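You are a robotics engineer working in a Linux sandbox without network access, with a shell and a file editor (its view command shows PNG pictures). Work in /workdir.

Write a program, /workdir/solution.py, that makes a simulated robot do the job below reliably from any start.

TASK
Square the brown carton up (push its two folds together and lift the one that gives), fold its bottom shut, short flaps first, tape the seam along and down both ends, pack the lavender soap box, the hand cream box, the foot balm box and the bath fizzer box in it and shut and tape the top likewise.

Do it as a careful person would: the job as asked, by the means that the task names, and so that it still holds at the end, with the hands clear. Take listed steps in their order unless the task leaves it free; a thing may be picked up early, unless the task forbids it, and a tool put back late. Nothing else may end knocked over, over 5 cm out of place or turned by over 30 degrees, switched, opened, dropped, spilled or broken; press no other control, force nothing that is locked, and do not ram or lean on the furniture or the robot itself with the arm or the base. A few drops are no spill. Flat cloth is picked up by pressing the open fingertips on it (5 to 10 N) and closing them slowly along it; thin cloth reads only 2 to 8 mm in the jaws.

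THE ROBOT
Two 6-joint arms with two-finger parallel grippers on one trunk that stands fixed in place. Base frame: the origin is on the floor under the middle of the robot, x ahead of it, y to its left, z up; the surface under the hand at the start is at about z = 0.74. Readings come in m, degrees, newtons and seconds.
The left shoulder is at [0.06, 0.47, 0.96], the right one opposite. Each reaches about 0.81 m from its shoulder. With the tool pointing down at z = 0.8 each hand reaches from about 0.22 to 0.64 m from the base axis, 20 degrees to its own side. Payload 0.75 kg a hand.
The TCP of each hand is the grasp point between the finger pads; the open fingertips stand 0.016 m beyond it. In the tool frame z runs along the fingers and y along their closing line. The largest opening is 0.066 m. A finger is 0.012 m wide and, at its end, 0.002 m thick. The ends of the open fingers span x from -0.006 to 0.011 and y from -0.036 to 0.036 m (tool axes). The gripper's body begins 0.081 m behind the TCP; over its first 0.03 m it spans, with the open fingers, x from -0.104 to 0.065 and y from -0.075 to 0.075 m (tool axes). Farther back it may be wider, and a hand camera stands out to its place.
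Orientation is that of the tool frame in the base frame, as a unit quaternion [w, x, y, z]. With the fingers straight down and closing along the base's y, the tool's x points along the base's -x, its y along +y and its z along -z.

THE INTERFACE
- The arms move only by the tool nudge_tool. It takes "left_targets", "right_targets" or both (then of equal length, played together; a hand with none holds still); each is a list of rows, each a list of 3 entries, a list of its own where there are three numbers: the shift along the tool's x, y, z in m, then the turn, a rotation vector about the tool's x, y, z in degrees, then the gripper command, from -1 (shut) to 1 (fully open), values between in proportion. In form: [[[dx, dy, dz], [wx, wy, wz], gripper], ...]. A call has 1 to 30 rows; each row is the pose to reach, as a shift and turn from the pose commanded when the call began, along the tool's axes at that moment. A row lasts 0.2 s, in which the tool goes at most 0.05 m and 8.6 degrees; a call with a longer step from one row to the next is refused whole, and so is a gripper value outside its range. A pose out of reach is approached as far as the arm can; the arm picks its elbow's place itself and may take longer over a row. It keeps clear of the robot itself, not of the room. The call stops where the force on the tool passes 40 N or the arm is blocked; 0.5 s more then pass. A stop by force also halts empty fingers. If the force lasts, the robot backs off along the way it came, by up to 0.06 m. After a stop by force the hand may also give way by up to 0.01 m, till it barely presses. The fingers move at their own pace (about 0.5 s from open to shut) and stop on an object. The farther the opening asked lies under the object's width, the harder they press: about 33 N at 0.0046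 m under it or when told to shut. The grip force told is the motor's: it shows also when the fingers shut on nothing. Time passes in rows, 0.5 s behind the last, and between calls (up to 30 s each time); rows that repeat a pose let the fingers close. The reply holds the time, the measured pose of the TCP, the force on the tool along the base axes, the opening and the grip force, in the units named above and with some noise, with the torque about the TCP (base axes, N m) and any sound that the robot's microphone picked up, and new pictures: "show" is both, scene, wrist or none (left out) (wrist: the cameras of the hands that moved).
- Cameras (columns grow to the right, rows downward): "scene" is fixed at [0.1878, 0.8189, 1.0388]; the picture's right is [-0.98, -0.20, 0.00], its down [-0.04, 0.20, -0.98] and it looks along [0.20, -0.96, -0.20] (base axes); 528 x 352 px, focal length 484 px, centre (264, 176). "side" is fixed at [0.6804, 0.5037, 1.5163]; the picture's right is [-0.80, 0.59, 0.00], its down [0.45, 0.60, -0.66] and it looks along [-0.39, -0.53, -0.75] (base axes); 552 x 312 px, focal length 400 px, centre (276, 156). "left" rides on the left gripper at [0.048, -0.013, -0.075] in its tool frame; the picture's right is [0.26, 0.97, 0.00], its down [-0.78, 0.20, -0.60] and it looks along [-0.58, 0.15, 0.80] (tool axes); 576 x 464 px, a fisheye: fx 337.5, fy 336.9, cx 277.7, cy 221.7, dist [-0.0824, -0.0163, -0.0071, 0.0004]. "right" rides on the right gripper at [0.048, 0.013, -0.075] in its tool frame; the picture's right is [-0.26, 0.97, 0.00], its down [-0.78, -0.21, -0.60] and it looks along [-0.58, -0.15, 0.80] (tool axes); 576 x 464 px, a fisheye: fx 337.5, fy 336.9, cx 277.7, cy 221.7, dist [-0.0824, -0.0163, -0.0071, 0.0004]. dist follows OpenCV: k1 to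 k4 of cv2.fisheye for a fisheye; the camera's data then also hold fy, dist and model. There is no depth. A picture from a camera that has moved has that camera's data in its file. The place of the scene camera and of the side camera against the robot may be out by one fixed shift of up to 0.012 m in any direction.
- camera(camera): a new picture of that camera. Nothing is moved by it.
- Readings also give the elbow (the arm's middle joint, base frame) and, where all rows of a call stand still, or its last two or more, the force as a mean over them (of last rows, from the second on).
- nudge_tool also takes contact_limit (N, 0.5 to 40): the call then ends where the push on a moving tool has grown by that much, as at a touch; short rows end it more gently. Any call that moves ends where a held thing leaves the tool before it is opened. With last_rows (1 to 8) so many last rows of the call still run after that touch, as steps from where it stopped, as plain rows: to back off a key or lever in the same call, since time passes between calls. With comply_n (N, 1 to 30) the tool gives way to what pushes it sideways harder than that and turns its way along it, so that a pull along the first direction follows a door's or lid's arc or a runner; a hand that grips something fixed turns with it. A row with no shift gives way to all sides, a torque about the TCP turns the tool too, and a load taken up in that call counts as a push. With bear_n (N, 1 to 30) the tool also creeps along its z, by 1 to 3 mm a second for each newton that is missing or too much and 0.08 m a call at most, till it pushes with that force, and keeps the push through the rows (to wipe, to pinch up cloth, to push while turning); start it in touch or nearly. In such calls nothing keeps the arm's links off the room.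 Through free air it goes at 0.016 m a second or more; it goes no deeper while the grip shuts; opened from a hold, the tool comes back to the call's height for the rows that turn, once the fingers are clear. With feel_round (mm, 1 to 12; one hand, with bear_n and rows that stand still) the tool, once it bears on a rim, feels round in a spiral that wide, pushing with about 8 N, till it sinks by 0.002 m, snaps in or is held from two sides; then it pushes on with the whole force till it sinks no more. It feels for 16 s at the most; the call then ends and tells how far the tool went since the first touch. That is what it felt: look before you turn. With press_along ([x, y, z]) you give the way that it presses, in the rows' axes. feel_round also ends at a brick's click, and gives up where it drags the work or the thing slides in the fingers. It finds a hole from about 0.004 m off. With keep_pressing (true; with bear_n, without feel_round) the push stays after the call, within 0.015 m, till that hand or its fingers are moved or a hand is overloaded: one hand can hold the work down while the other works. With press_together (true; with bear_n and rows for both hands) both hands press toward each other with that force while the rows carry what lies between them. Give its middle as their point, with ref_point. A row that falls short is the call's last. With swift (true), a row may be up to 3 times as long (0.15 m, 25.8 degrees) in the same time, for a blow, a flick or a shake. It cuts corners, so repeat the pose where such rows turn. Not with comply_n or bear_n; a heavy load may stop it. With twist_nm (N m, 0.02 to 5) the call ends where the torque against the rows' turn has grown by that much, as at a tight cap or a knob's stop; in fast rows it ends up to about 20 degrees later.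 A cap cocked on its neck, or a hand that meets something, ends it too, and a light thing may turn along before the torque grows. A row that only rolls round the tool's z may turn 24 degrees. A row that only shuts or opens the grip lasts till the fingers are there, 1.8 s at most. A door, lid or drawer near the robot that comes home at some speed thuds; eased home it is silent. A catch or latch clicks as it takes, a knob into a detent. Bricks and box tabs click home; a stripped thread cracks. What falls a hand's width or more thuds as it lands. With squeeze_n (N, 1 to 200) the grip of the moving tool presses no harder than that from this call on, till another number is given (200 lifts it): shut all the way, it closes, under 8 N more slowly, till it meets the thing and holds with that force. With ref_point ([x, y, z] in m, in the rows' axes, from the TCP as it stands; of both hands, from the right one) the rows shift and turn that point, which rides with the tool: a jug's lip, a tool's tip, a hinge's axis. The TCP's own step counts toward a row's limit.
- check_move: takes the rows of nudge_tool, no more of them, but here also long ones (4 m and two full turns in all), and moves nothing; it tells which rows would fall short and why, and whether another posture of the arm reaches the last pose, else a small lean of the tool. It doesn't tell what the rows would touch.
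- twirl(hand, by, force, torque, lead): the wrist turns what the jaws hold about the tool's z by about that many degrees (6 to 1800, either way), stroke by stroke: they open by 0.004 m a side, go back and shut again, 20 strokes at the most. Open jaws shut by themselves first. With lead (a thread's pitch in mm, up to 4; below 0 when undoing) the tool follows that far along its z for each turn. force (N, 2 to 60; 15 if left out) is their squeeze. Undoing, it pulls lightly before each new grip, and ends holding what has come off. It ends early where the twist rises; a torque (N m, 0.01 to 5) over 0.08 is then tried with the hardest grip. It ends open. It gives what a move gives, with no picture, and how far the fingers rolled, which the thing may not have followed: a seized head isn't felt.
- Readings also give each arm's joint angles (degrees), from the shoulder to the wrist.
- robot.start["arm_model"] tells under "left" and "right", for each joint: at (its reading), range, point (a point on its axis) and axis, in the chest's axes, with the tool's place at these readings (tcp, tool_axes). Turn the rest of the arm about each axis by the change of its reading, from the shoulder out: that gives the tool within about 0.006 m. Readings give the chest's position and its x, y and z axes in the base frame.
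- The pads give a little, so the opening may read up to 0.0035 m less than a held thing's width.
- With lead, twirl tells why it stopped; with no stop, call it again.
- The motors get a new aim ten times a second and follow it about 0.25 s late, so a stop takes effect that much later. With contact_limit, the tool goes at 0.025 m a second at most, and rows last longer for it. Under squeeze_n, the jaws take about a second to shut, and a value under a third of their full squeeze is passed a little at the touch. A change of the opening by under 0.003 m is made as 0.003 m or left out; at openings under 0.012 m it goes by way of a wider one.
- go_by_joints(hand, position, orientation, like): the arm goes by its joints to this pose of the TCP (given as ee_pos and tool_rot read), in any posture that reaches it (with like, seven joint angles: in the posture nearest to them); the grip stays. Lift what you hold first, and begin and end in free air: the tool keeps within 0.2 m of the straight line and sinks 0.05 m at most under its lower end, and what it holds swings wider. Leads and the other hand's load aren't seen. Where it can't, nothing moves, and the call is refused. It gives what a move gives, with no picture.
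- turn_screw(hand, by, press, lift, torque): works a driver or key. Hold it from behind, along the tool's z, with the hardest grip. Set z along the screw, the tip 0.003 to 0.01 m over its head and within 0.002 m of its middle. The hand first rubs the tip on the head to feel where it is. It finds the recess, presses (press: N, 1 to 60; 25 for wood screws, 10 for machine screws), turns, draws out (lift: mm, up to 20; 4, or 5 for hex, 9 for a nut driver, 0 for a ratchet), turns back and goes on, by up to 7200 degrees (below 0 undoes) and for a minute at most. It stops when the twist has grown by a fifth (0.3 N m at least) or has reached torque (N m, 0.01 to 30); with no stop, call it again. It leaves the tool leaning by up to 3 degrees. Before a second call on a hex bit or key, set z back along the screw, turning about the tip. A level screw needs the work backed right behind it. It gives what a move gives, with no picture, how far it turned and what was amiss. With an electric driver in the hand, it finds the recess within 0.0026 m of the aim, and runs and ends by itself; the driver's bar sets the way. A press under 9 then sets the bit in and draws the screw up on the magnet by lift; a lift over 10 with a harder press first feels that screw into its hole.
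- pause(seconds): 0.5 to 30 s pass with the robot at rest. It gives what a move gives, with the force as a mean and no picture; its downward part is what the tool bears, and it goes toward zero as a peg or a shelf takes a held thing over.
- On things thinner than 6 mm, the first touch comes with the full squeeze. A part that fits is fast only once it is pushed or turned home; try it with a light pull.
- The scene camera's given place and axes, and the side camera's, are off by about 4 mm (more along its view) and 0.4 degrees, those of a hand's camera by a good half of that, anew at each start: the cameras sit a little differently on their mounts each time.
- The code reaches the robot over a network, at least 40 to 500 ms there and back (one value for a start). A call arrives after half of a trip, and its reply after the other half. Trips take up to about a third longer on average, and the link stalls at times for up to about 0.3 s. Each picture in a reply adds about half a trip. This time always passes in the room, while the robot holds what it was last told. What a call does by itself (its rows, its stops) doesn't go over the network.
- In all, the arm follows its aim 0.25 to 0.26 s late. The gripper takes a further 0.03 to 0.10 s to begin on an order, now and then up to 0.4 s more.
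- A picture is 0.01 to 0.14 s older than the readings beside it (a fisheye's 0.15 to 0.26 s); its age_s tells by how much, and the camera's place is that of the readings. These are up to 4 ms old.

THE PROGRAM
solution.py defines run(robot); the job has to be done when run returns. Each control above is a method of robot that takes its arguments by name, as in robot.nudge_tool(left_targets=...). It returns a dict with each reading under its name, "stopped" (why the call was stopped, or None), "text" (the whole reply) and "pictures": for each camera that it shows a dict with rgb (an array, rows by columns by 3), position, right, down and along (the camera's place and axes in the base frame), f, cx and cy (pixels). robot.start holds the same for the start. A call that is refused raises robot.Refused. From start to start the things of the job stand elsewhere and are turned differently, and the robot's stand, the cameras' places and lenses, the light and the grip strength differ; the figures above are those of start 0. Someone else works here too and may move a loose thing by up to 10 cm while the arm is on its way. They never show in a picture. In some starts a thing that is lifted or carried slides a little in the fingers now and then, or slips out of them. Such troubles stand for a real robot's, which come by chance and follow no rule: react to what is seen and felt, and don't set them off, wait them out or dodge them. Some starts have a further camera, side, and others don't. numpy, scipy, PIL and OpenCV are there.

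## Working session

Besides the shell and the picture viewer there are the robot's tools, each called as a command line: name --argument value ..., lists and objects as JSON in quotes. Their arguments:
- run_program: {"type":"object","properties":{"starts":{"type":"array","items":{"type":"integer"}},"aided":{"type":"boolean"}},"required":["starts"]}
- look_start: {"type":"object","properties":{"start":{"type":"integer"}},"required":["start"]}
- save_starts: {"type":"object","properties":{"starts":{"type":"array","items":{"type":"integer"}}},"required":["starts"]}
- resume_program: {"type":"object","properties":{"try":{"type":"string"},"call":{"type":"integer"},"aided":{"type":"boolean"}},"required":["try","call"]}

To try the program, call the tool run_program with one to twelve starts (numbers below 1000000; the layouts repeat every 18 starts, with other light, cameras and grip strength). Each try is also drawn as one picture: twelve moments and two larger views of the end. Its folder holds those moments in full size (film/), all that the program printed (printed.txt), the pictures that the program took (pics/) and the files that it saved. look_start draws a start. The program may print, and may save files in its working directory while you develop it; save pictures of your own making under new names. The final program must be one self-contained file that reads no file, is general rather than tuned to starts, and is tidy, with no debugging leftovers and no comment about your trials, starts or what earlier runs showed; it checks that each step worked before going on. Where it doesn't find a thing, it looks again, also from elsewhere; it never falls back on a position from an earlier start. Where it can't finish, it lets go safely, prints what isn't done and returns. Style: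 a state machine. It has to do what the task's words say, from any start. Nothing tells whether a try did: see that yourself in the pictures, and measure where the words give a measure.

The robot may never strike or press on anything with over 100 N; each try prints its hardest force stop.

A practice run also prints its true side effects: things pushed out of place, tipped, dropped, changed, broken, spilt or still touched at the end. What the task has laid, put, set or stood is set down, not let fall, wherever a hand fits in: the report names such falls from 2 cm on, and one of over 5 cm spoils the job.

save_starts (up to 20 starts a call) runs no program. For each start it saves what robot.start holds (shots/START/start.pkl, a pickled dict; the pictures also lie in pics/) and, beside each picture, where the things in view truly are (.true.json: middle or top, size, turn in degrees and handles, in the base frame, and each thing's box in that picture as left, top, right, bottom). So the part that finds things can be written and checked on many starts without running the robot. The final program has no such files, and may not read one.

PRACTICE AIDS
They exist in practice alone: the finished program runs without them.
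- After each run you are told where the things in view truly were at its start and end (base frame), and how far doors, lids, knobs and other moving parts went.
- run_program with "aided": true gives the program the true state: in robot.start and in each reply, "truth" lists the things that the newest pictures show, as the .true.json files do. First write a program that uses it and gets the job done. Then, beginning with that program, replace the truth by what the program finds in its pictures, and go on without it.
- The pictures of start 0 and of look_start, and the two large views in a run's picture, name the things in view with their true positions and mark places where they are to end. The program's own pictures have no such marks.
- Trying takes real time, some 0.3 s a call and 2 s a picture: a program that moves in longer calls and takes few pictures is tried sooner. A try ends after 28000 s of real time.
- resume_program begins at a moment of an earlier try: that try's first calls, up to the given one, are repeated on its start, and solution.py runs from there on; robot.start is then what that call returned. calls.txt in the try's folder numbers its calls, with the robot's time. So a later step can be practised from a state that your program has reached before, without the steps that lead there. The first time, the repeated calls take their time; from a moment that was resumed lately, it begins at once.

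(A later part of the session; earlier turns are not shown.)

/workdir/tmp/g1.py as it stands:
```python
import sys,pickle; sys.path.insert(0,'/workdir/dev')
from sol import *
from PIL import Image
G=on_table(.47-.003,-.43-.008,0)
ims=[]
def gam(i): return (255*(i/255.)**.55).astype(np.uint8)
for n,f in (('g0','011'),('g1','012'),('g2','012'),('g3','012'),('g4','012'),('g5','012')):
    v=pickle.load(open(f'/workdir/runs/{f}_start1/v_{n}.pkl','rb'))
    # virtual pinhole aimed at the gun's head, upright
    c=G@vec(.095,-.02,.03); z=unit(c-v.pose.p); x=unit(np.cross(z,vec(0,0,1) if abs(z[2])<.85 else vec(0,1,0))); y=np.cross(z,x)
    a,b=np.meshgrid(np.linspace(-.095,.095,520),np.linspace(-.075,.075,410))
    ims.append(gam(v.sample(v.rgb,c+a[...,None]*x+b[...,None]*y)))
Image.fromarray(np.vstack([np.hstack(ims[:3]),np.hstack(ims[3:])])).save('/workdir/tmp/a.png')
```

```bash
cd /workdir && cat src/80_job.py
```

```text
# ----------------------------------------------------------------- the job

SQUARING_PLACE, CREASING_PLACE = on_table(0.39, -0.05, -90), on_table(0.38, -0.1, 110)
BOTTOM_PLACE, TOP_PLACE = on_table(0.395, -0.08, 167), on_table(0.385, -0.11, 158)
SQUARING, BOTTOM, TOP = "squaring the carton", "shutting and taping the bottom", "shutting and taping the top"
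TIDYING = "putting the tray back"
MOST_FAILURES, MOST_VISITS = 3, 12


class Job(Workbench):
    """The state machine. Each state is a method that returns the name of the next one, or raises Trouble."""

    def __init__(self, robot):
        super().__init__(robot)
        self.tray_home = self.gun_home = self.stroke = None
        self.to_do = [SQUARING, BOTTOM, *BOXES, TOP, TIDYING]
        self.visits, self.failures = Counter(), Counter()

    def step(self, state):
        print(state.replace("_", " "))
        self.visits[state] += 1
        try:
            following = getattr(self, state)()
        except (Trouble, self.robot.Refused) as trouble:
            print("  failed:", trouble)
            self.failures[state] += 1
            following = "draw_back"
        return "give_up" if self.failures[state] > MOST_FAILURES or self.visits[following] > MOST_VISITS else following

    def done(self, part):
        self.to_do = [other for other in self.to_do if other != part]

    def survey(self):
        """Look over the table from high up and find the flat carton and the tray roughly."""
        self.views, self.sightings = [], []
        for y, tilt in ((0.16, -20), (0.16, -38), (0.44, -20)):
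            self.move(Pose((0.28, y, 1.08), aim(0, tilt)), Pose((0.28, -y - 0.04, 1.08), aim(0, tilt)), speed=0.2)
            self.views += [self.look(hand) for hand in HANDS]
        (self.flat, flat_score), (self.tray, tray_score) = (max(map(spot, self.views), key=lambda found: found[1])
                                                            for spot in (spot_flat, spot_tray))
        expect(min(flat_score, tray_score) > 0.25, "the flat carton or the tray does not show")
        self.table = Table(self.views, [self.flat @ corners_of(*FLAT_BLOCK), self.tray @ TRAY_SHAPE])
        return "calibrate"

    def calibrate(self):
        """Learn how far the motors' readings are out: the right arm's from the flat carton, the left's from the tray."""
        expect(self.sight("right", "flat", 9) > 4, "the right camera cannot make out the flat carton")
        expect(self.sight("left", "tray", 9) > 4, "the left camera cannot make out the tray")
        self.learn()
        return "take_stock"

    def take_stock(self):
        """Find the tape gun and the boxes, and map the free part of the table."""
        self.find_gun([view for view in self.views if view.hand == "right"])
        self.table = Table(self.views, [self.flat @ corners_of(*FLAT_BLOCK), self.tray @ TRAY_SHAPE]
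                           + [self.gun @ corners_of(*part) for part in GUN_PARTS])
        self.find_boxes([view for view in self.views if view.hand == "left"][-5:], BOXES)
        self.tray_home, self.gun_home = self.tray_home or self.tray, self.gun_home or self.gun
        return "clear_tray"

    def packing_place(self):
        """The best place to pack in: well on the table, and as far from the left shoulder as that hand reaches down into it."""
        x = max(0.32, self.table.outline[:, 0, 0].min() + 0.055)
        return on_table(x, SHOULDER["left"][1] - np.sqrt(0.54 ** 2 - (x - SHOULDER["left"][0]) ** 2), 188)

    def picking_ease(self, boxes, rim):
        """How well boxes at these places can be picked up beside the carton with its long flaps spread."""
        blocks, ease = Carton(rim, ON_BOTTOM, (-75, 0, -75, 0)).blocks(), 1
        for name, place in boxes.items():
            ease = ease and min(ease, max(self.ease(plan, "carton", "tray", *BOXES, besides=blocks)
                                          for plan in picking_plans(place, BOXES[name])))
        return ease

    def clear_tray(self):
        """Slide the tray to the left, out of the carton's way."""
        def room(tray):
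            boxes = {name: tray @ self.tray.inv() @ place for name, place in self.boxes.items()}
            value = min(self.clearance(tray @ block_points(*TRAY_BLOCK), "tray", *BOXES) / 0.02, (self.table.depth([tray.p]) - 0.055) / 0.03,
                        (self.table.depth([place.p for place in boxes.values()]) + 0.015) / 0.02)
            return value > 0 and min(value, self.picking_ease(boxes, standing(self.packing_place(), ON_BOTTOM)))

        x, y = self.tray.p[:2]
        goals = [on_table(a, b, self.tray.yaw) for b in np.arange(0.34, y + 0.04, -0.015)
                 for a in sorted(np.arange(0.34, 0.52, 0.02), key=lambda a: abs(a - np.clip(x, 0.38, 0.44)))]
        goal = easiest(goals, room)
        if goal:
            self.forget("tray")
            self.slide_tray(goal)
            views = self.inspect("left", self.tray @ TRAY_SHAPE, 3)
            self.find_tray(views)
            self.find_boxes(views, BOXES)
        return "align_flat"

    def squaring_ease(self, flat):
        opened = Carton(flat @ lying(0), ON_FLAPS)
        room = min(self.clearance(flat @ block_points(*FLAT_BLOCK), "carton") / 0.015, 
                   self.table.depth(flat @ [(NEAR_FOLD, 0, 0), (FAR_FOLD, 0, 0)]) / 0.01 - 7)
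        ease = room > 0 and min(room, self.ease(squaring_plan(flat) + straightening_plan(flat, 40), "carton"))
        plans = pinching_plans(opened, ["right"], [0], swinging_up(opened, CREASING_PLACE @ Pose(R=rot_z(180))), SWING_BEND)
        return ease and min(ease, max((self.ease(plan, "carton") for plan in plans), default=0))

    def align_flat(self):
        """Drag the flat carton to where both hands can work on its folds."""
        places = [moved(SQUARING_PLACE, x, y, yaw) for x in np.arange(-0.09, 0.12, 0.015) for y in np.arange(-0.135, 0.1, 0.015)
                  for yaw in (0, -10, 10, -20, 20)]
        goal = easiest(by_distance(places, SQUARING_PLACE), self.squaring_ease)
        expect(goal, "there is no room to square the carton")
        if self.squaring_ease(self.flat) < 0.5 * self.squaring_ease(goal):
            way = slide_way(self.flat, goal, lambda place: self.clearance(place @ block_points(*FLAT_BLOCK), "carton"))
            expect(way, "there is no way to drag the flat carton")
            axes = {hand: [aim(SIDE[hand] * heading, tilt, roll) for tilt in (25, 12, 35) for heading in (70, 40, 90) for roll in (180, 90, -90)]
                    for hand in HANDS}
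            self.forget("flat")
            if self.slide([self.flat] + way, {hand: product([(x, 0, FLAT_TOP)], axes[hand]) for hand, x in zip(HANDS, (-0.03, 0.17))}, 10, "carton"):
                self.flat = goal
            else:
                way = [Pose(place.p + (place.R - self.flat.R) @ FLAT_MIDDLE, self.flat.R) for place in [self.flat] + way[:9]]
                expect(self.slide(way, {"right": product([FLAT_MIDDLE], axes["right"])}, 10, "carton"), "the flat carton is out of reach")
                self.flat = way[-1]
        return "sight_flat"

    def sight_flat(self):
        """Let both cameras see the flat carton, which also ties the two arms' errors together."""
        self.park("left")
        found = [self.sight(hand, "flat", 3) for hand in HANDS[::-1]]
        expect(found[0], "the flat carton does not show")
        self.learn()
        return "open_flat" if found[1] and self.squaring_ease(self.flat) > 0 else "align_flat"

    def open_flat(self):
        """Push the two folds together and lift the far one, which gives."""
        flat, force = self.flat, 6 + 4 * self.visits["open_flat"]
        for (hand, _, poses), opening in zip(squaring_plan(flat), (SHUT, OPEN)):
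            self.go(hand, poses, opening)
        self.move(backstop(flat, -0.109, 0.02), poke(flat, 0.248, 0.02), speed=0.06)
        self.settle(*HANDS)
        self.move(backstop(flat, -0.109, 0.0025, 0, 4), poke(flat, 0.248, 0.007, 0, 7), speed=0.025)
        touches = backstop(flat, -0.09, 0.0025, 10, 4), poke(flat, 0.248, 0.007, 3, 7)
        self.move(*touches, speed=0.02)
        near, far = ((flat.inv() @ (self.arms[hand].pose @ touch.point))[0] for hand, touch in zip(HANDS, touches))
        expect(abs(far - near - 0.337) < 0.012, "the fingers are not on both folds")
        self.move(backstop(flat, near, 0.0025, max(0.7 * force, 10), 5), poke(flat, far - 0.001, 0.025, force, 1), speed=0.03, hold=1)
        self.move(backstop(flat, near, 0.0025, force / 2, 4), [lift_fold(flat, near, a, force) for a in (25, 45, 65, 90)], speed=0.04)
        self.move(backstop(flat, near, 0.0025, 0, 3), [lift_fold(flat, near, a, 2) for a in (75, 60, 45, 33)], speed=0.06)
        self.move(backstop(flat, near - 0.04, 0.05), lift_fold(flat, near, 33, 0).shifted(flat.R @ (0.03, 0, 0.05)), speed=0.08)
        self.carton = Carton(flat @ Pose((near - NEAR_FOLD, 0, 0)) @ lying(49), ON_FLAPS, skew=49)
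        self.find_carton(skew=12)
        return "straighten"

    def straighten(self):
        """Bend the walls well past square, so that they spring back to it."""
        flat, first = self.carton.rim @ lying(self.carton.skew).inv(), min(90 - self.carton.skew, 80)
        for (hand, _, poses), opening in zip(straightening_plan(flat, first), (SHUT, OPEN)):
            self.go(hand, poses, opening)
        self.move(backstop(flat, -0.112, 0.004), straddle(flat, NEAR_FOLD, first, back=0.02, up=0.005), speed=0.05)
        self.move(backstop(flat, NEAR_FOLD, 0.0025, 2, 4), speed=0.025)
        stages = [(angle, 7, 3) for angle in np.linspace(first + 5, 85, 4)] + [(94, 8, 5)]
        self.move(backstop(flat, NEAR_FOLD, 0.0025, 5, 4), [straddle(flat, NEAR_FOLD, *stage) for stage in stages], speed=0.06)
        flat = flat.shifted(0, 0, self.right.miss(straddle(flat, NEAR_FOLD, 94))[2])
        self.move(right=straddle(flat, NEAR_FOLD, 94, 7, 18), speed=0.03)
        self.move([backstop(flat, x, z) for x, z in ((-0.12, 0.02), (-0.16, 0.09), (-0.2, 0.16))], speed=0.12)
        angle = 94
        for stages in (((100, 5, 18), (112, 3, 16)),) + (((124, 1, 12), (136, 1, 12)),) * 3:
            flat = flat.shifted(self.right.miss(straddle(flat, NEAR_FOLD, angle)) * (1, 1, 0))
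            self.move(right=[straddle(flat, NEAR_FOLD, max(a, angle), *forces) for a, *forces in stages], speed=0.05)
            height = (flat.inv() @ (self.right.pose @ UPPER_FINGER))[2] - 2 * BOARD
            angle = max(180 - np.degrees(np.arcsin(min(1, height / WIDTH))), 104)
            if angle > 132:
                break
        self.wait(4)
        flat = flat.shifted(self.right.miss(straddle(flat, NEAR_FOLD, angle)) * (1, 1, 0))
        self.move(right=[straddle(flat, NEAR_FOLD, a, 0, 2) for a in (125, 112, 100, 88)] + [straddle(flat, NEAR_FOLD, 86, up=0.06)], speed=0.05)
        self.carton = Carton(on_table(*flat.p[:2], flat.yaw) @ lying(0), ON_FLAPS)
        self.find_carton(10, [self.carton.skewed(skew) for skew in (25, 50)])
        expect(abs(self.carton.skew) < 9, "the carton is not square yet")
        return "stand_up"

    def stand_up(self):
        """Swing the lying carton up by a flap, bottom upward."""
        carton = self.carton
        self.done(SQUARING)
        for yaw, y, x in product((-70, -90), (-0.1, -0.14, -0.06, -0.19), (0.38, 0.35, 0.42)):
            rims = swinging_up(carton, on_table(x, y, yaw))
            if (self.carton_room(rims[-1]) > 0.5 and all(self.clearance(carton.at(rim).points(), "carton") > 0.01 for rim in rims[2:])
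                    and self.pinch(["right"], [0], rims, SWING_BEND)):
                self.find_carton()
                return "fold_short_flaps"
        raise Trouble("the lying carton is out of reach")

    def closing_ease(self, carton):
        """For the bottom: long flaps, tape and turning over. For the top, where it cannot be moved in between: all flaps and tape."""
        plan = folding_plan(carton.rim, min(carton.angles[::2]) - 5) + taping_plan(carton.rim)
        if carton.depth == ON_BOTTOM:
            return self.ease(creasing_plan(carton) + plan, "carton")
        shut = Carton(carton.rim, carton.depth, [90] * 4)
        swept = np.vstack([shut.at(flipped(shut, angle, 0.02)).points() for angle in (45, 90, 135)])
        return min(self.ease(plan + flipping_plan(shut), "carton"), self.clearance(swept, "carton") / 0.015)

    def fold_short_flaps(self):
        """Fold both short flaps in and crease them, so that they stay down."""
        if self.carton.depth == ON_FLAPS:
            self.place_carton(lambda carton: self.ease(creasing_plan(carton), "carton"), CREASING_PLACE)
        else:
            self.place_carton(self.closing_ease, TOP_PLACE)
        carton = self.carton
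        for hand, _, poses in creasing_plan(carton):
            self.go(hand, poses, 0.054)
        self.work(crease, carton, (0, 0.055, 0.054, 0.015), speed=0.06)
        self.settle(*HANDS, within=0.003)
        self.work(crease, carton, *[(angle, radius, 0.054, 0, force) for angle, radius, force in (
            (0, 0.055, 0), (20, 0.052, 2), (45, 0.048, 3), (70, 0.044, 5), (90, 0.04, 6), (110, 0.038, 6))], speed=0.05)
        for angle, opening in ((130, 0.036), (145, 0.028), (155, 0.022)):
            self.work(crease, carton, (angle, 0.036, opening, 0, 7), opening=opening, speed=0.02, hold=2, squeeze_n=15)
        self.wait(5)
        self.work(crease, carton, (130, 0.036, 0.054), (90, 0.04, 0.054), (50, 0.05, 0.054, 0.02), opening=0.054, speed=0.06, squeeze_n=200)
        self.rise(*HANDS, height=0.045)
        self.carton.angles[1::2] = 90
        return "fold_long_flaps"

    def fold_long_flaps(self):
        """Fold both long flaps over and leave the left hand holding them down."""
        self.find_carton()
        if self.carton.depth == ON_FLAPS:
            self.place_carton(self.closing_ease, BOTTOM_PLACE)
        rim, first = self.carton.rim, min(*self.carton.angles[::2], 85) - 5
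        for (hand, _, poses), opening in zip(folding_plan(rim, first), (OPEN, SHUT)):
            self.go(hand, poses, opening)
        self.work(fold, rim, (first, 0.055, 0.015), speed=0.06)
        self.settle(*HANDS, within=0.003)
        self.work(fold, rim, *[(angle, np.interp(angle, (35, 90), (0.055, 0.043)), 0, np.interp(angle, (-60, 35, 90), (0, 4, 8)))
                               for angle in np.linspace(first + 10, 90, 8)], speed=0.05)
        expect(all(self.arms[hand].miss(fold(rim, hand, 90, 0.043))[2] < 0.012 for hand in HANDS), "the long flaps do not go down")
        self.move([hold_seam(rim, *stage) for stage in ((0, 7, 7), (42, 7, 7), (42, 0, 15))], turn=20, hold=1)
        self.left.holds = "flaps"
        self.carton.angles[::2] = 90
        self.move(right=[fold(rim, "right", 90, 0.04, 0.01), fold(rim, "right", 90, 0.04, 0.06).shifted(rim.R @ (0, 0.04, 0))], speed=0.06)
        return "fetch_gun"

    def fetch_gun(self):
        """Take the tape gun by its handle."""
        self.find_carton()
        for _ in range(3):
            grasp = self.gun @ GUN_GRASP
            self.go("right", [grasp.shifted(0, 0, 0.09), grasp], OPEN)
            place, share = fit_gun([self.look("right")], self.gun)
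            if share > 0.4 and place.gap(self.gun)[0] < 0.015:
                break
            self.find_gun([])
        else:
            raise Trouble("the tape gun does not lie where it was seen")
        self.gun, grasp = place, place @ GUN_GRASP
        self.move(right=[grasp.shifted(0, 0, 0.05), grasp.shifted(0, 0, 0.01)], speed=0.06, opening=0.046)
        self.settle("right")
        self.move(right=grasp, speed=0.025, hold=1)
        self.settle("right", within=0.003)
        self.grip("right", SHUT, 6)
        expect(abs(self.right.width - HANDLE_WIDTH) < 0.005, "the fingers are not on the gun's handle")
        self.right.holds, self.right.load, self.right.source = "tape gun", GUN_LOAD, self.gun_home @ GUN_GRASP
        self.move(right=grasp.shifted(0, 0, 0.15), speed=0.05, hold=2)
        return "tape" if self.right.has_grip() and measure_hold(self.look("right"), self.right.pose) else "retake_gun"

    def retake_gun(self):
        """The gun has slipped in the fingers or out of them: take it afresh."""
        self.empty_hand("right")
        return "fetch_gun"

    def tape(self):
        """Lead the gun up the far wall and along the seam."""
        rim = self.carton.rim
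        self.go("right", taping_plan(rim)[0][2])
        hold = measure_hold(self.look("right"), self.right.pose)
        if not hold:
            return "retake_gun"
        stroke = self.stroke = Stroke(self, rim, hold, (-0.15, -0.03, -3, 0, 0))
        stroke.run((-0.128, -0.042, -3, 0, 0))
        stroke.correct(ALL_AXES)
        for x, lean in np.linspace((-0.1, -3), (-0.065, -13.5), 8):
            ripped = "rip" in self.heard
            stroke.run((x, -0.04, lean, 5, 0), speed=0.018)
            if ripped or stroke.twist() > 0.005:
                break
        stroke.correct(ALONG_WALL)
        stroke.run((x, -0.012, lean, 5, 0), speed=0.018)
        stroke.correct(ALONG_WALL, 0.003)
        stroke.run((x, 0.004, lean, 5, 0), (-0.1, 0.02, -3, 3, 0), (-0.098, 0.028, -3, 0, 0), speed=0.018)
        stroke.listen("the far end", 2)
        stroke.correct(ALL_AXES)
        stroke.run((-0.096, SEAM, -3, 1, -6), speed=0.018)
        stroke.roll(-0.075, -0.045, -0.012)
        self.rise("left", height=0.075)
        self.move([hold_down(rim, 0.06), hold_down(rim, 0, 3), hold_down(rim, 0, 16)], speed=0.06, hold=1)
        stroke.roll(0.03, 0.07, 0.096)
        stroke.listen("the seam", 5)
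        return "tape_end"

    def tape_end(self):
        """Lead the gun down the near wall and tip it back, which cuts the tape."""
        stroke = self.stroke
        stroke.run((0.102, stroke.station[1], -3, 1, -7), (0.102, SEAM, 30, 0, -3), (0.102, SEAM, 60, 0, -2))
        stroke.correct(ALONG_TOP)
        stroke.run((0.122, SEAM - 0.004, 63, 0, -1), (0.131, -0.006, 66, 0, 0), speed=0.018)
        stroke.run((0.124 + 0.4 * stroke.uplift(), -0.014 - stroke.uplift(), 66, 0, 0), speed=0.018)
        stroke.correct(ALL_AXES)
        stroke.listen("the near edge", 0)
        for z, lean in ((-0.016, 66), (-0.03, 65), (-0.044, 62), (-0.044, 52), (-0.044, 42), (-0.044, 32), (-0.044, 22)):
            stroke.run((END_WALL, min(z - stroke.uplift(), stroke.station[1] + 0.01 * (lean < 60)), lean, -5, 0), speed=0.015)
            if "snap" in self.heard:
                break
            stroke.correct(ALONG_WALL, 0.006)
        self.heard = self.heard.replace("snap", "") if z < -0.02 else self.heard
        stroke.listen("the near end", 1)
        expect(not stroke.bare, "there is no tape on " + " and ".join(stroke.bare))
        self.done(BOTTOM if self.carton.depth == ON_FLAPS else TOP)
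        return "return_gun"

    def return_gun(self):
        """Put the tape gun away and let go of the carton."""
        self.end_stroke()
        self.empty_hand("right")
        self.rise("left")
        self.left.holds = None
        return "turn_over" if self.carton.depth == ON_FLAPS else "clear_carton"

    def end_stroke(self):
        stroke, self.stroke = self.stroke, None
        if stroke:
            stroke.leave()

    def turn_over(self):
        """Squeeze the carton between the hands and turn it onto its taped bottom."""
        self.find_carton()
        carton = self.carton
        for (hand, _, poses), opening in zip(flipping_plan(carton), (SHUT, OPEN)):
            self.go(hand, poses, opening)
        self.settle(*HANDS)
        self.work(flip, carton, (0, 0), (0, 0, 0, 8), speed=0.03, hold=1)
        self.heard = ""
        for first in range(0, 180, 45):
            self.work(flip, carton, *[(angle, 0.02, 0, 8) for angle in np.linspace(first, first + 45, 5)], speed=0.08, turn=25)
            if "thud" in self.heard:
                self.work(flip, carton, (first + 45, 0.02, 0.04), speed=0.05)
                break
        else:
            self.work(flip, carton, (180, -0.002, 0, 8), speed=0.04, hold=1)
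            self.work(flip, carton, (180, 0, 0.04), speed=0.05)
        self.carton = Carton(standing(carton.rim, ON_BOTTOM), ON_BOTTOM)
        self.find_carton()
        return "spread_flaps"

    def packing_ease(self, carton):
        rim = carton.rim
        swept = np.vstack([Carton(rim, ON_BOTTOM, (angle, 0) * 2).points() for angle in (-90, -120, -150)])
        ease = max(0, self.clearance(swept, "carton") / 0.015)
        ease = ease and min(ease, self.ease(packing_plan(rim) + spreading_plan(rim), "carton"))
        return ease and min(ease, self.picking_ease(self.boxes, rim))

    def spread_flaps(self):
        """Bend the long top flaps outward, to make room for the hand."""
        self.place_carton(self.packing_ease, self.packing_place(), range(-70, 41, 10))
        rim = self.carton.rim
        for hand, _, poses in spreading_plan(rim):
            self.go(hand, poses, OPEN)
        self.settle(*HANDS, within=0.003)
        self.work(spread, rim, (0, 0.05, 0.012), speed=0.04)
        self.work(spread, rim, *[(angle, 0.05, 0, min(angle / 30, 4)) for angle in range(10, 151, 20)], speed=0.05)
        self.work(spread, rim, *[(angle,) for angle in range(130, 49, -20)], speed=0.06)
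        self.rise(*HANDS, height=0.08)
        self.carton.angles[::2] = -80
        self.find_carton()
        expect(max(self.carton.angles[::2]) < -60, "the long flaps stand in the way")
        return "pick_box"

    def pick_box(self):
        """Take the next box from the tray."""
        name = next(name for name in BOXES if name in self.boxes)
        box, arm, seat = BOXES[name], self.left, box_seat(self.carton.rim, BOXES[name])
        self.park("right")
        for _ in range(3):
            plans = sorted(picking_plans(self.boxes[name], box), key=lambda plan: plan[0][2][1].gap(seat)[1])
            plan = easiest(plans, lambda plan: 3 * self.ease(plan, name, "tray"))
            expect(plan, f"the {name} is out of reach")
            self.go("left", plan[0][2], OPEN)
            place, score = match_top([self.look("left")], box, self.boxes[name], 0.012, range(-6, 7, 2))
            if score > 0.25:
                break
            self.find_boxes([], [name])
        else:
            raise Trouble(f"the {name} does not lie where it was seen")
        grasp = place @ self.boxes[name].inv() @ plan[0][2][1]
        self.move(grasp.shifted(0, 0, 0.03), speed=0.06, opening=box_opening(box))
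        self.settle("left")
        self.move(grasp, speed=0.04)
        self.settle("left")
        self.grip("left", SHUT, 7, squeeze_n=12)
        expect(abs(arm.width - box.size[1]) < 0.006, f"the fingers are not on the {name}")
        arm.holds, arm.load, arm.source = name, box_grasp(box).inv() @ block_points(*box_block(box)), grasp
        self.boxes[name] = place
        self.move(grasp.shifted(0, 0, 0.08), speed=0.08, hold=1)
        expect(arm.has_grip(), f"the {name} has slipped out of the fingers")
        return "set_box"

    def set_box(self):
        """Set the box in the hand down in the carton."""
        arm = self.left
        name, seat = arm.holds, box_seat(self.carton.rim, BOXES[arm.holds])
        self.go("left", [seat.shifted(0, 0, 0.12), seat])
        self.settle("left", within=0.003)
        self.move(seat.shifted(0, 0, 0.04), speed=0.06)
        self.settle("left", within=0.003)
        self.lead(seat.shifted(0, 0, -0.002), speed=0.025, hold=1, contact_limit=12)
        expect(arm.pose.p[2] < seat.p[2] + 0.018, f"the {name} does not come down to the carton's floor")
        self.grip("left", arm.width + 0.009, 3, squeeze_n=200)
        arm.holds, arm.load = None, NO_LOAD
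        del self.boxes[name]
        self.done(name)
        self.rise("left", height=0.12)
        if self.boxes:
            return "pick_box"
        self.find_carton()
        return "fold_short_flaps"

    def clear_carton(self):
        """Slide the finished carton away from where the tray belongs."""
        self.find_carton()
        carton, home = self.carton, Block(self.tray_home, *TRAY_BLOCK)

        def room(rim):
            return min(self.carton_room(rim), home.distance(carton.at(rim).points()) / 0.025)

        if room(carton.rim) < 0.5:
            shifts = sorted(product(np.arange(-0.04, 0.13, 0.02), np.arange(-0.26, 0, 0.02), [0]), key=np.linalg.norm)
            goal = easiest((carton.rim.shifted(shift) for shift in shifts), room)
            expect(goal, "there is no room for the finished carton")
            grips = product([(0, 0, BOARD)], [aim(heading, 20, roll) for heading in (60, 30, 90) for roll in (180, 90, -90)])
            expect(self.slide([carton.rim.toward(goal, t) for t in (0, 0.5, 1)], {"right": grips}, 12, "carton"), "the carton is out of reach")
            self.carton = carton.at(goal)
            self.find_carton()
        return "return_tray"

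    def return_tray(self):
        """Slide the tray back to where it stood."""
        for _ in range(3):
            self.find_tray(self.inspect("left", self.tray @ TRAY_SHAPE, 2))
            if self.tray.gap(self.tray_home)[0] < 0.025:
                self.done(TIDYING)
                return "finish"
            self.slide_tray(Pose(self.tray_home.p, self.tray.R))
        raise Trouble("the tray is not back in its place")

    def finish(self):
        """Take the hands clear."""
        for hand in HANDS:
            self.park(hand)
        return None

    # When a step has gone wrong.

    def empty_hand(self, hand):
        """Put back what a hand holds; if it has lost that, look for it."""
        arm = self.arms[hand]
        name = arm.holds
        if arm.has_grip():
            self.gun = self.gun_home if name == "tape gun" else self.gun
            self.put_back(hand)
            return
        arm.holds, arm.load, below = None, NO_LOAD, on_table(*arm.pose.p[:2], self.gun.yaw)
        self.grip(hand, OPEN, 2, squeeze_n=200)
        if name == "tape gun":
            self.gun = below
            self.find_gun([])
        elif np.all(np.abs(self.carton.rim.inv() @ below.p)[:2] < BODY[:2] - 0.02):
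            del self.boxes[name]
            self.done(name)
        else:
            self.find_boxes(self.inspect(hand, below @ TRAY_SHAPE, 3), [name])

    def draw_back(self):
        """Let go of the carton, get the hands into free air and empty them."""
        with suppress(Trouble):
            self.end_stroke()
        for hand, arm in self.arms.items():
            if arm.holds == "flaps":
                arm.holds = None
            if not arm.holds and arm.opening < 0.04 and arm.width > 0.001:
                self.grip(hand, 0.05, 3, squeeze_n=200)
            with suppress(Trouble):
                self.move(**{hand: [arm.pose, arm.pose @ Pose((0, 0, 0 if arm.holds else -0.02))]}, speed=0.06)
            with suppress(Trouble):
                self.rise(hand, height=np.clip(1.0 - arm.pose.p[2], 0.02, 0.1))
        for hand, arm in self.arms.items():
            if arm.holds:
                self.empty_hand(hand)
        return "look_again"

    def look_again(self):
        """See how the carton stands now and go on from there."""
        if self.carton is None:
            return "survey"
        try:
            self.find_carton(12 if SQUARING in self.to_do else 3, self.carton.mishaps(BOTTOM not in self.to_do))
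        except Trouble:
            if SQUARING not in self.to_do:
                raise
            self.carton = None
            return "survey"
        carton, long_flaps = self.carton, self.carton.angles[::2]
        if not carton.stands():
            return "straighten" if abs(carton.skew) > 9 else "stand_up"
        if carton.depth == ON_FLAPS and BOTTOM not in self.to_do:
            return "turn_over"
        if carton.depth == ON_BOTTOM and self.boxes:
            self.find_boxes(self.inspect("left", self.tray @ TRAY_SHAPE, 3), list(self.boxes))
            return "pick_box" if max(long_flaps) < -60 else "spread_flaps"
        if TOP in self.to_do:
            return "fold_long_flaps" if max(long_flaps) > 20 else "fold_short_flaps"
        return "clear_carton"

    def give_up(self):
        """Leave things as safe and tidy as can be, and tell what is not done."""
        for state in (self.draw_back, self.return_tray, self.finish) if self.tray_home else (self.draw_back, self.finish):
            with suppress(Trouble, self.robot.Refused):
                state()
        print("Not done:", "; ".join(f"packing the {part}" if part in BOXES else part for part in self.to_do) or "taking the hands clear")
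        return None


def run(robot):
    job, state = Job(robot), "survey"
    while state:
        state = job.step(state)
```

```bash
cd /workdir && bash tmp/tp.sh 080 11 1 2>&1 | head -60; cat dev/g1.py; cat tmp/tp.sh
```

```text
#324 [-128 -42 -3 0 0] err [1 0 -3] w 21.8 G22 F [-11 -7 -2] TRUE [-127 -3 -37] rot [0.7 -0.4]
#326 [-100 -40 -3 5 0] err [-4 5 -5] w 23.3 G22 F [-12 -5 -3] TRUE [-116 -8 -38] rot [0.6 6]
#328 [-95 -40 -4 5 0] err [-5 5 -5] w 23.7 G22 F [3 4 -6] TRUE [-116 -6 -40] rot [-0 7.6]
#330 [-90 -40 -6 5 0] err [-5 5 -5] w 24.1 G22 F [3 4 -6] TRUE [-115 -9 -41] rot [0.5 8.9] < rip>
#332 [-85 -40 -8 5 0] err [-3 6 -5] w 24.4 G22 F [4 4 -6] TRUE [-116 -7 -43] rot [-0.3 9.9]
#334 [-85 -40 -8 5 0] err [-4 0 -1] w 24.4 G22 F [3 3 -5] TRUE [-116 -1 -46] rot [0 10.1]
#336 [-85 -12 -8 5 0] err [-4 0 -1] w 24.4 G22 F [1 2 -7] TRUE [-115 -1 -17] rot [0.1 9.7]
#338 [-98 28 -3 0 0] err [3 -5 1] w 21.8 G22 F [0 0 -7] TRUE [-102 1 25] rot [1.5 0.7]
#340 [-98 28 -3 0 0] err [3 -3 0] w 21.8 G22 F [-4 -3 -3] TRUE [-102 -1 26] rot [1.4 0.4]
#342 [-96 16 -3 1 -6] err [9 -7 5] w 21.8 G22 F [-8 -3 4] TRUE [-108 4 7] rot [1.2 0.8] < rip>
#344 [-75 11 -3 1 -8] err [24 -21 20] w 22.9 G22 F [-13 -5 -1] TRUE [-114 9 -15] rot [3.8 4.6]
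#346 [-75 11 -3 1 -8] err [4 -2 13] w 24.4 G22 F [-9 -4 -4] TRUE [-116 -2 -10] rot [0.5 10.3] < rip>
#348 [-75 11 -3 1 -8] err [3 0 12] w 24.4 G22 F [-9 -5 -4] TRUE [-114 -4 -9] rot [0.9 10.4]
#350 [-45 8 -3 1 -8] err [17 -4 11] w 26.3 G22 F [-14 -7 -2] TRUE [-117 0 -9] rot [0.6 14.7]
 TROUBLE the roller has caught on something ['step', 'tape', 'roll', 'expect']
"""run the real states with logging; settings in dev/cfg.py"""
from lab import *
import cfg, traceback
J=None
def wrap_method(cls,name,after):
    f=getattr(cls,name)
    def g(*a,**k):
        r=f(*a,**k); after(r,*a,**k); return r
    setattr(cls,name,g)
def draw(view,parts,name):
    im=np.ascontiguousarray(view.rgb).copy()
    for p in outline(view,parts)[1]: cv2.circle(im,(int(p[0]),int(p[1])),1,(255,0,0),-1)
    Image.fromarray(im).save(name)
def fitted(r,c,views,*a,**k):
    n=J.robot.n
    log('   fit#%d'%n,r[0].rim.p,'yaw %.1f skew %.1f'%(r[0].rim.yaw,r[0].skew),np.round(r[0].angles),'share %.2f n %d'%r[1:],'moved',np.round(1e3*(r[0].rim.p-c.rim.p)[:2]))
    if not os.path.exists('fit_%03d.pkl'%n): pickle.dump((c,views,J.robot.truth),open('fit_%03d.pkl'%n,'wb'))
    for v in views: draw(v,r[0].parts(),'f_%03d_%s.png'%(n,v.hand))
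def packed(job):
    t=job.robot.truth; U=cfg.true_rim(job)
    for n in BOXES:
        if n not in job.boxes and n in t: log('   ',n,'in carton',np.round(1e3*(U.inv()@np.array(t[n]['centre'])-(0,0,FLOOR))),'yaw %.0f'%wrap(t[n]['yaw']-U.yaw),'tilt',t[n].get('tilt'))
def things(job,tag):
    tap=job.robot; cams=[c for c in ('side','scene') if c in CAMS]
    pic(job,'scene',tag); t=tap.truth; fr=tap.fresh
    if job.carton is None and job.flat is not None:
        F=true_flat(job); log('   flat true',F.p,'%.1f'%F.yaw,'est-true',np.round((job.flat.p-F.p)*1e3),'%.1f'%(job.flat.yaw-F.yaw))
    elif job.carton is not None:
        try: truth_box(job,off=(0,0,0),cams=cams)
        except Exception as e: log('   no truth box',e)
        c=job.carton; log('   est centre',c.rim@vec(0,0,-.0505),'yaw %.1f skew %.1f'%(c.rim.yaw,c.skew),np.round(c.angles))
    if tag=='set_box' and not job.boxes: packed(job)
    if tag in ('take_stock','clear_tray','return_tray','spread_flaps','look_again'):
        g=t['grey gift tray']; log('   tray true',g['centre'],g['yaw'],'est-true',np.round((job.tray.p-g['centre'])*1e3))
        for n,p in job.boxes.items(): log('   ',n,t[n]['centre'],t[n]['yaw'],np.round((p.p-t[n]['centre'])[:2]*1e3),'%.0f'%(wrap(4*(p.yaw-t[n]['yaw']))/4))
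def run(robot):
    global J,CAMS
    J,label=begin(robot); J.robot.verbose=cfg.VERBOSE
    CAMS=getattr(J,'cams',None) or list(robot.start['pictures']); J.cams=CAMS
    wrap_method(Carton,'search',fitted)
    def init(s,*a):
        Exception.__init__(s,*a); log('   TROUBLE',*a,[f.name for f in traceback.extract_stack() if 'sol.py' in f.filename][-5:]); st(J)
    Trouble.__init__=init
    if hasattr(cfg,'hook'): cfg.hook(J,globals())
    state=getattr(cfg,'FROM',None) or label or 'survey'; first=True
    try:
        while state and (first or state not in cfg.UNTIL):
            if not first: snap(J,state)
            first=False; t0=time.process_time(); was=state
            state=J.step(state); log('   cpu %.1f'%(time.process_time()-t0))
            if was not in ('survey','fetch_gun','tape','pick_box') or state=='draw_back':
                try: things(J,was)
                except Exception as e: log('   things failed',repr(e))
        if state: snap(J,state)
    except Exception: log(traceback.format_exc())
#!/bin/bash
# tp.sh run start n : the n-th tape stroke's log
awk -v N=$3 '/^>> tape$/{c++; on=(c==N)} /^>> (return gun|draw back)/{on=0} on' /workdir/runs/$1_start$2/log.txt | grep -v "^SNAP\|cpu\|box#\|est centre\|^>>\| t=" | sed 's/  */ /g; s/\. / /g; s/\.\]/]/g; s/\[ /[/g; s/ \]/]/g' | awk '/heard:/{sub(/.*heard: /,""); h=h" "$0; next} {print $0 (h?" <"h">":""); h=""}' | cut -c1-${W:-150}
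```

```bash
cd /workdir && for a in "079 2 1" "079 11 1" "079 8 2"; do echo "== $a"; bash tmp/tp.sh $a | tail -22; done
```

```text
== 079 2 1
#288 [-128 -42 -3 0 0] err [4 -0 -1] ex [0 0 0] w 21.6 F [-12 -7 -2] TRUE [-130 -7 -42] rot [0.5 -0.4]
#290 [-100 -42 -3 5 0] err [6 -0 -1] ex [0 0 0] w 22.3 F [-14 -6 -3] TRUE [-115 -7 -44] rot [0.3 2.9] < rip>
#292 [-100 -12 -3 5 0] err [2 3 1] ex [0 0 0] w 22.8 F [-4 2 -8] TRUE [-115 -9 -17] rot [0 3.6] < rip, rip>
#297 [-75 16 -3 1 -9] err [3 -3 -0] ex [0 0 0] w 21.6 F [-4 -2 4] TRUE [-77 -2 14] rot [0.3 -0.3] < rip rip>
#300 [-45 16 -3 1 -9] err [-1 -1 0] ex [0 -1 0] w 21.6 F [-3 -2 2] TRUE [-41 -4 15] rot [0.1 -0.9] < rip rip>
#302 [-12 15 -3 1 -9] err [-1 -1 0] ex [0 -1 0] w 21.6 F [-6 -4 6] TRUE [-7 -5 15] rot [0.4 -1.2] < rip>
#306 [30 15 -3 1 -9] err [-1 1 1] ex [0 -1 0] w 21.6 F [-6 -3 6] TRUE [33 -0 14] rot [-0.3 -0.4] < rip>
#308 [70 14 -3 1 -9] err [-0 -0 0] ex [0 -1 0] w 21.6 F [-6 -5 6] TRUE [74 3 15] rot [-0.7 -1.2] < rip, rip>
#310 [96 14 -3 1 -9] err [-0 1 1] ex [0 -1 0] w 21.6 F [-5 -4 7] TRUE [100 3 15] rot [-0.9 -1.2] < rip>
#314 [102 16 60 0 -2] err [-3 0 5] ex [0 -1 0] w 21.6 F [-2 -1 -1] TRUE [91 5 24] rot [-0.9 -1.8]
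#318 [132 -35 66 0 0] err [0 1 -0] ex [1 1 0] w 21.6 F [-0 -1 -2] TRUE [122 3 -19] rot [-0.7 -2.6]
#320 [115 -37 66 -5 0] err [-5 4 2] ex [0 1 0] w 22.3 F [8 -4 -6] TRUE [116 7 -31] rot [-2.6 -5.1] < rip>
#322 [115 -37 63 -5 0] err [-0 3 0] ex [0 1 0] w 23.0 F [9 -5 -6] TRUE [117 6 -37] rot [-2.2 -7.5]
#324 [115 -43 58 -5 0] err [1 1 2] ex [0 1 0] w 23.0 F [7 -5 -7] TRUE [118 9 -46] rot [-2.5 -7.8] < rip>
#326 [115 -44 48 -4 0] err [3 1 0] ex [0 1 0] w 23.0 F [4 -6 -6] TRUE [117 11 -47] rot [-3.3 -7.4]
#328 [115 -45 38 -4 0] err [4 1 -2] ex [0 1 0] w 23.0 F [4 -6 -6] TRUE [119 9 -47] rot [-2.4 -7.4] < snap>
== 079 11 1
#324 [-128 -42 -3 0 0] err [1 1 -3] ex [0 0 0] w 21.8 F [-11 -7 -2] TRUE [-125 -3 -37] rot [0.5 -0.5]
#328 [-95 -42 -3 5 0] err [-3 4 -2] ex [0 1 -1] w 23.7 F [-12 -5 -4] TRUE [-116 -6 -43] rot [0.4 7.6]
#330 [-95 -12 -3 5 0] err [-5 1 3] ex [0 1 -1] w 24.1 F [-5 -2 -7] TRUE [-115 -3 -19] rot [0.3 7.7]
#336 [-75 16 -3 1 -9] err [-2 -2 0] ex [-0 -1 -0] w 21.8 F [-5 -3 2] TRUE [-73 -5 14] rot [2 0.9] < rip rip>
#338 [-45 16 -3 1 -9] err [-1 -0 0] ex [-0 -1 -0] w 21.8 F [-7 -5 5] TRUE [-44 -5 14] rot [1.7 0.7] < rip>
#340 [-12 16 -3 1 -9] err [1 -2 0] ex [-0 -1 -0] w 21.8 F [-7 -5 5] TRUE [-13 -3 14] rot [1.7 0.7] < rip>
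#344 [30 16 -3 1 -9] err [1 -1 0] ex [-0 -1 -0] w 21.8 F [-4 -5 6] TRUE [29 -2 14] rot [1.6 0.5] < rip>
#346 [70 16 -3 1 -9] err [0 -1 -0] ex [-0 -1 -0] w 21.8 F [-4 -4 5] TRUE [70 -2 14] rot [1.8 0.4] < rip, rip>
#348 [96 16 -3 1 -9] err [2 -2 0] ex [-0 -1 -0] w 21.8 F [-4 -5 5] TRUE [94 -1 14] rot [1.8 0.4] < rip>
#352 [102 16 60 0 -2] err [-2 0 4] ex [-0 -1 -0] w 21.8 F [-0 -1 -1] TRUE [91 1 29] rot [0.8 0.5]
#356 [132 -35 66 0 0] err [-0 2 -2] ex [-0 -0 -1] w 21.8 F [0 0 -2] TRUE [121 -0 -14] rot [0.6 -0.2]
#359 [115 -37 66 -5 0] err [-6 -0 2] ex [0 4 2] w 22.2 F [11 -7 -9] TRUE [118 2 -27] rot [-0.6 -1.7] < rip>
#361 [115 -41 63 -5 0] err [-7 -1 0] ex [0 4 2] w 22.2 F [11 -5 -6] TRUE [117 3 -29] rot [-0.9 -1.2]
#363 [115 -57 58 -5 0] err [-7 -0 1] ex [0 4 2] w 22.2 F [11 -5 -6] TRUE [119 3 -49] rot [-1 -1.9] < rip>
#365 [115 -51 48 -4 0] err [-6 2 1] ex [0 4 2] w 22.6 F [8 -5 -6] TRUE [118 5 -48] rot [-2 -1.9]
#367 [115 -48 38 -4 0] err [-6 3 0] ex [0 4 2] w 22.6 F [8 -6 -6] TRUE [120 3 -48] rot [-1.6 -2.4] < snap>
 TROUBLE there is no tape on the far end ['step', 'tape_end', 'expect']
== 079 8 2
#630 [-128 -42 -3 0 0] err [0 3 -2] ex [0 0 0] w 21.7 F [-8 -6 -5] TRUE [-126 -3 -35] rot [0.4 -0.3]
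#632 [-100 -42 -3 5 0] err [3 3 -1] ex [0 0 0] w 22.0 F [-12 -5 -4] TRUE [-114 -2 -40] rot [0.3 3.4] < rip>
#634 [-100 -12 -3 5 0] err [-2 2 2] ex [0 0 0] w 22.4 F [-6 -1 -8] TRUE [-115 -6 -14] rot [1.3 5.5] < rip>
#639 [-75 14 -3 1 -9] err [0 -3 0] ex [0 0 0] w 21.7 F [-6 -5 5] TRUE [-78 -2 15] rot [2 1.6] < rip rip rip>
#641 [-45 14 -3 1 -9] err [1 -3 -0] ex [0 0 0] w 21.7 F [-6 -4 5] TRUE [-49 -2 15] rot [2.1 1.4] < rip>
#643 [-12 14 -3 1 -9] err [-0 -2 0] ex [0 0 0] w 21.7 F [-5 -4 5] TRUE [-15 -2 15] rot [2.2 1.6] < rip>
#647 [30 14 -3 1 -9] err [-1 -1 -0] ex [0 0 0] w 21.7 F [-4 -3 4] TRUE [29 -1 14] rot [1.4 1.2] < rip>
#649 [70 14 -3 1 -9] err [1 -2 0] ex [0 0 0] w 21.7 F [-4 -4 5] TRUE [66 1 15] rot [1.6 1.6] < rip, rip>
#651 [96 14 -3 1 -9] err [-1 -2 0] ex [0 0 0] w 21.7 F [-3 -4 7] TRUE [95 2 14] rot [1.3 1.2] < rip>
#655 [102 16 60 0 -2] err [0 -1 5] ex [0 0 0] w 21.7 F [-2 3 -2] TRUE [89 7 27] rot [-0.9 -0.9]
#659 [132 -35 66 0 0] err [0 -1 0] ex [1 2 -0] w 21.7 F [-1 2 -2] TRUE [122 6 -18] rot [-0.6 -1.3]
#661 [115 -37 66 -5 0] err [-4 1 6] ex [0 2 -0] w 22.2 F [8 -4 -8] TRUE [117 5 -39] rot [-1.1 -5.9] < rip>
#663 [115 -40 63 -5 0] err [2 0 2] ex [0 2 -0] w 23.0 F [7 -3 -8] TRUE [117 10 -46] rot [-2.3 -8.2]
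#665 [115 -44 58 -5 0] err [3 -0 1] ex [0 2 -0] w 23.0 F [7 -4 -8] TRUE [118 11 -51] rot [-2.2 -8.7] < snap, rip>
#667 [115 -45 48 -4 0] err [6 0 0] ex [0 2 -0] w 23.0 F [5 -5 -7] TRUE [118 10 -53] rot [-2.1 -8.7]
#669 [115 -45 38 -4 0] err [6 1 -2] ex [0 2 -0] w 23.0 F [4 -5 -6] TRUE [123 10 -50] rot [-1.9 -8.9] < snap>
 TROUBLE there is no tape on the near end ['step', 'tape_end', 'expect']
```

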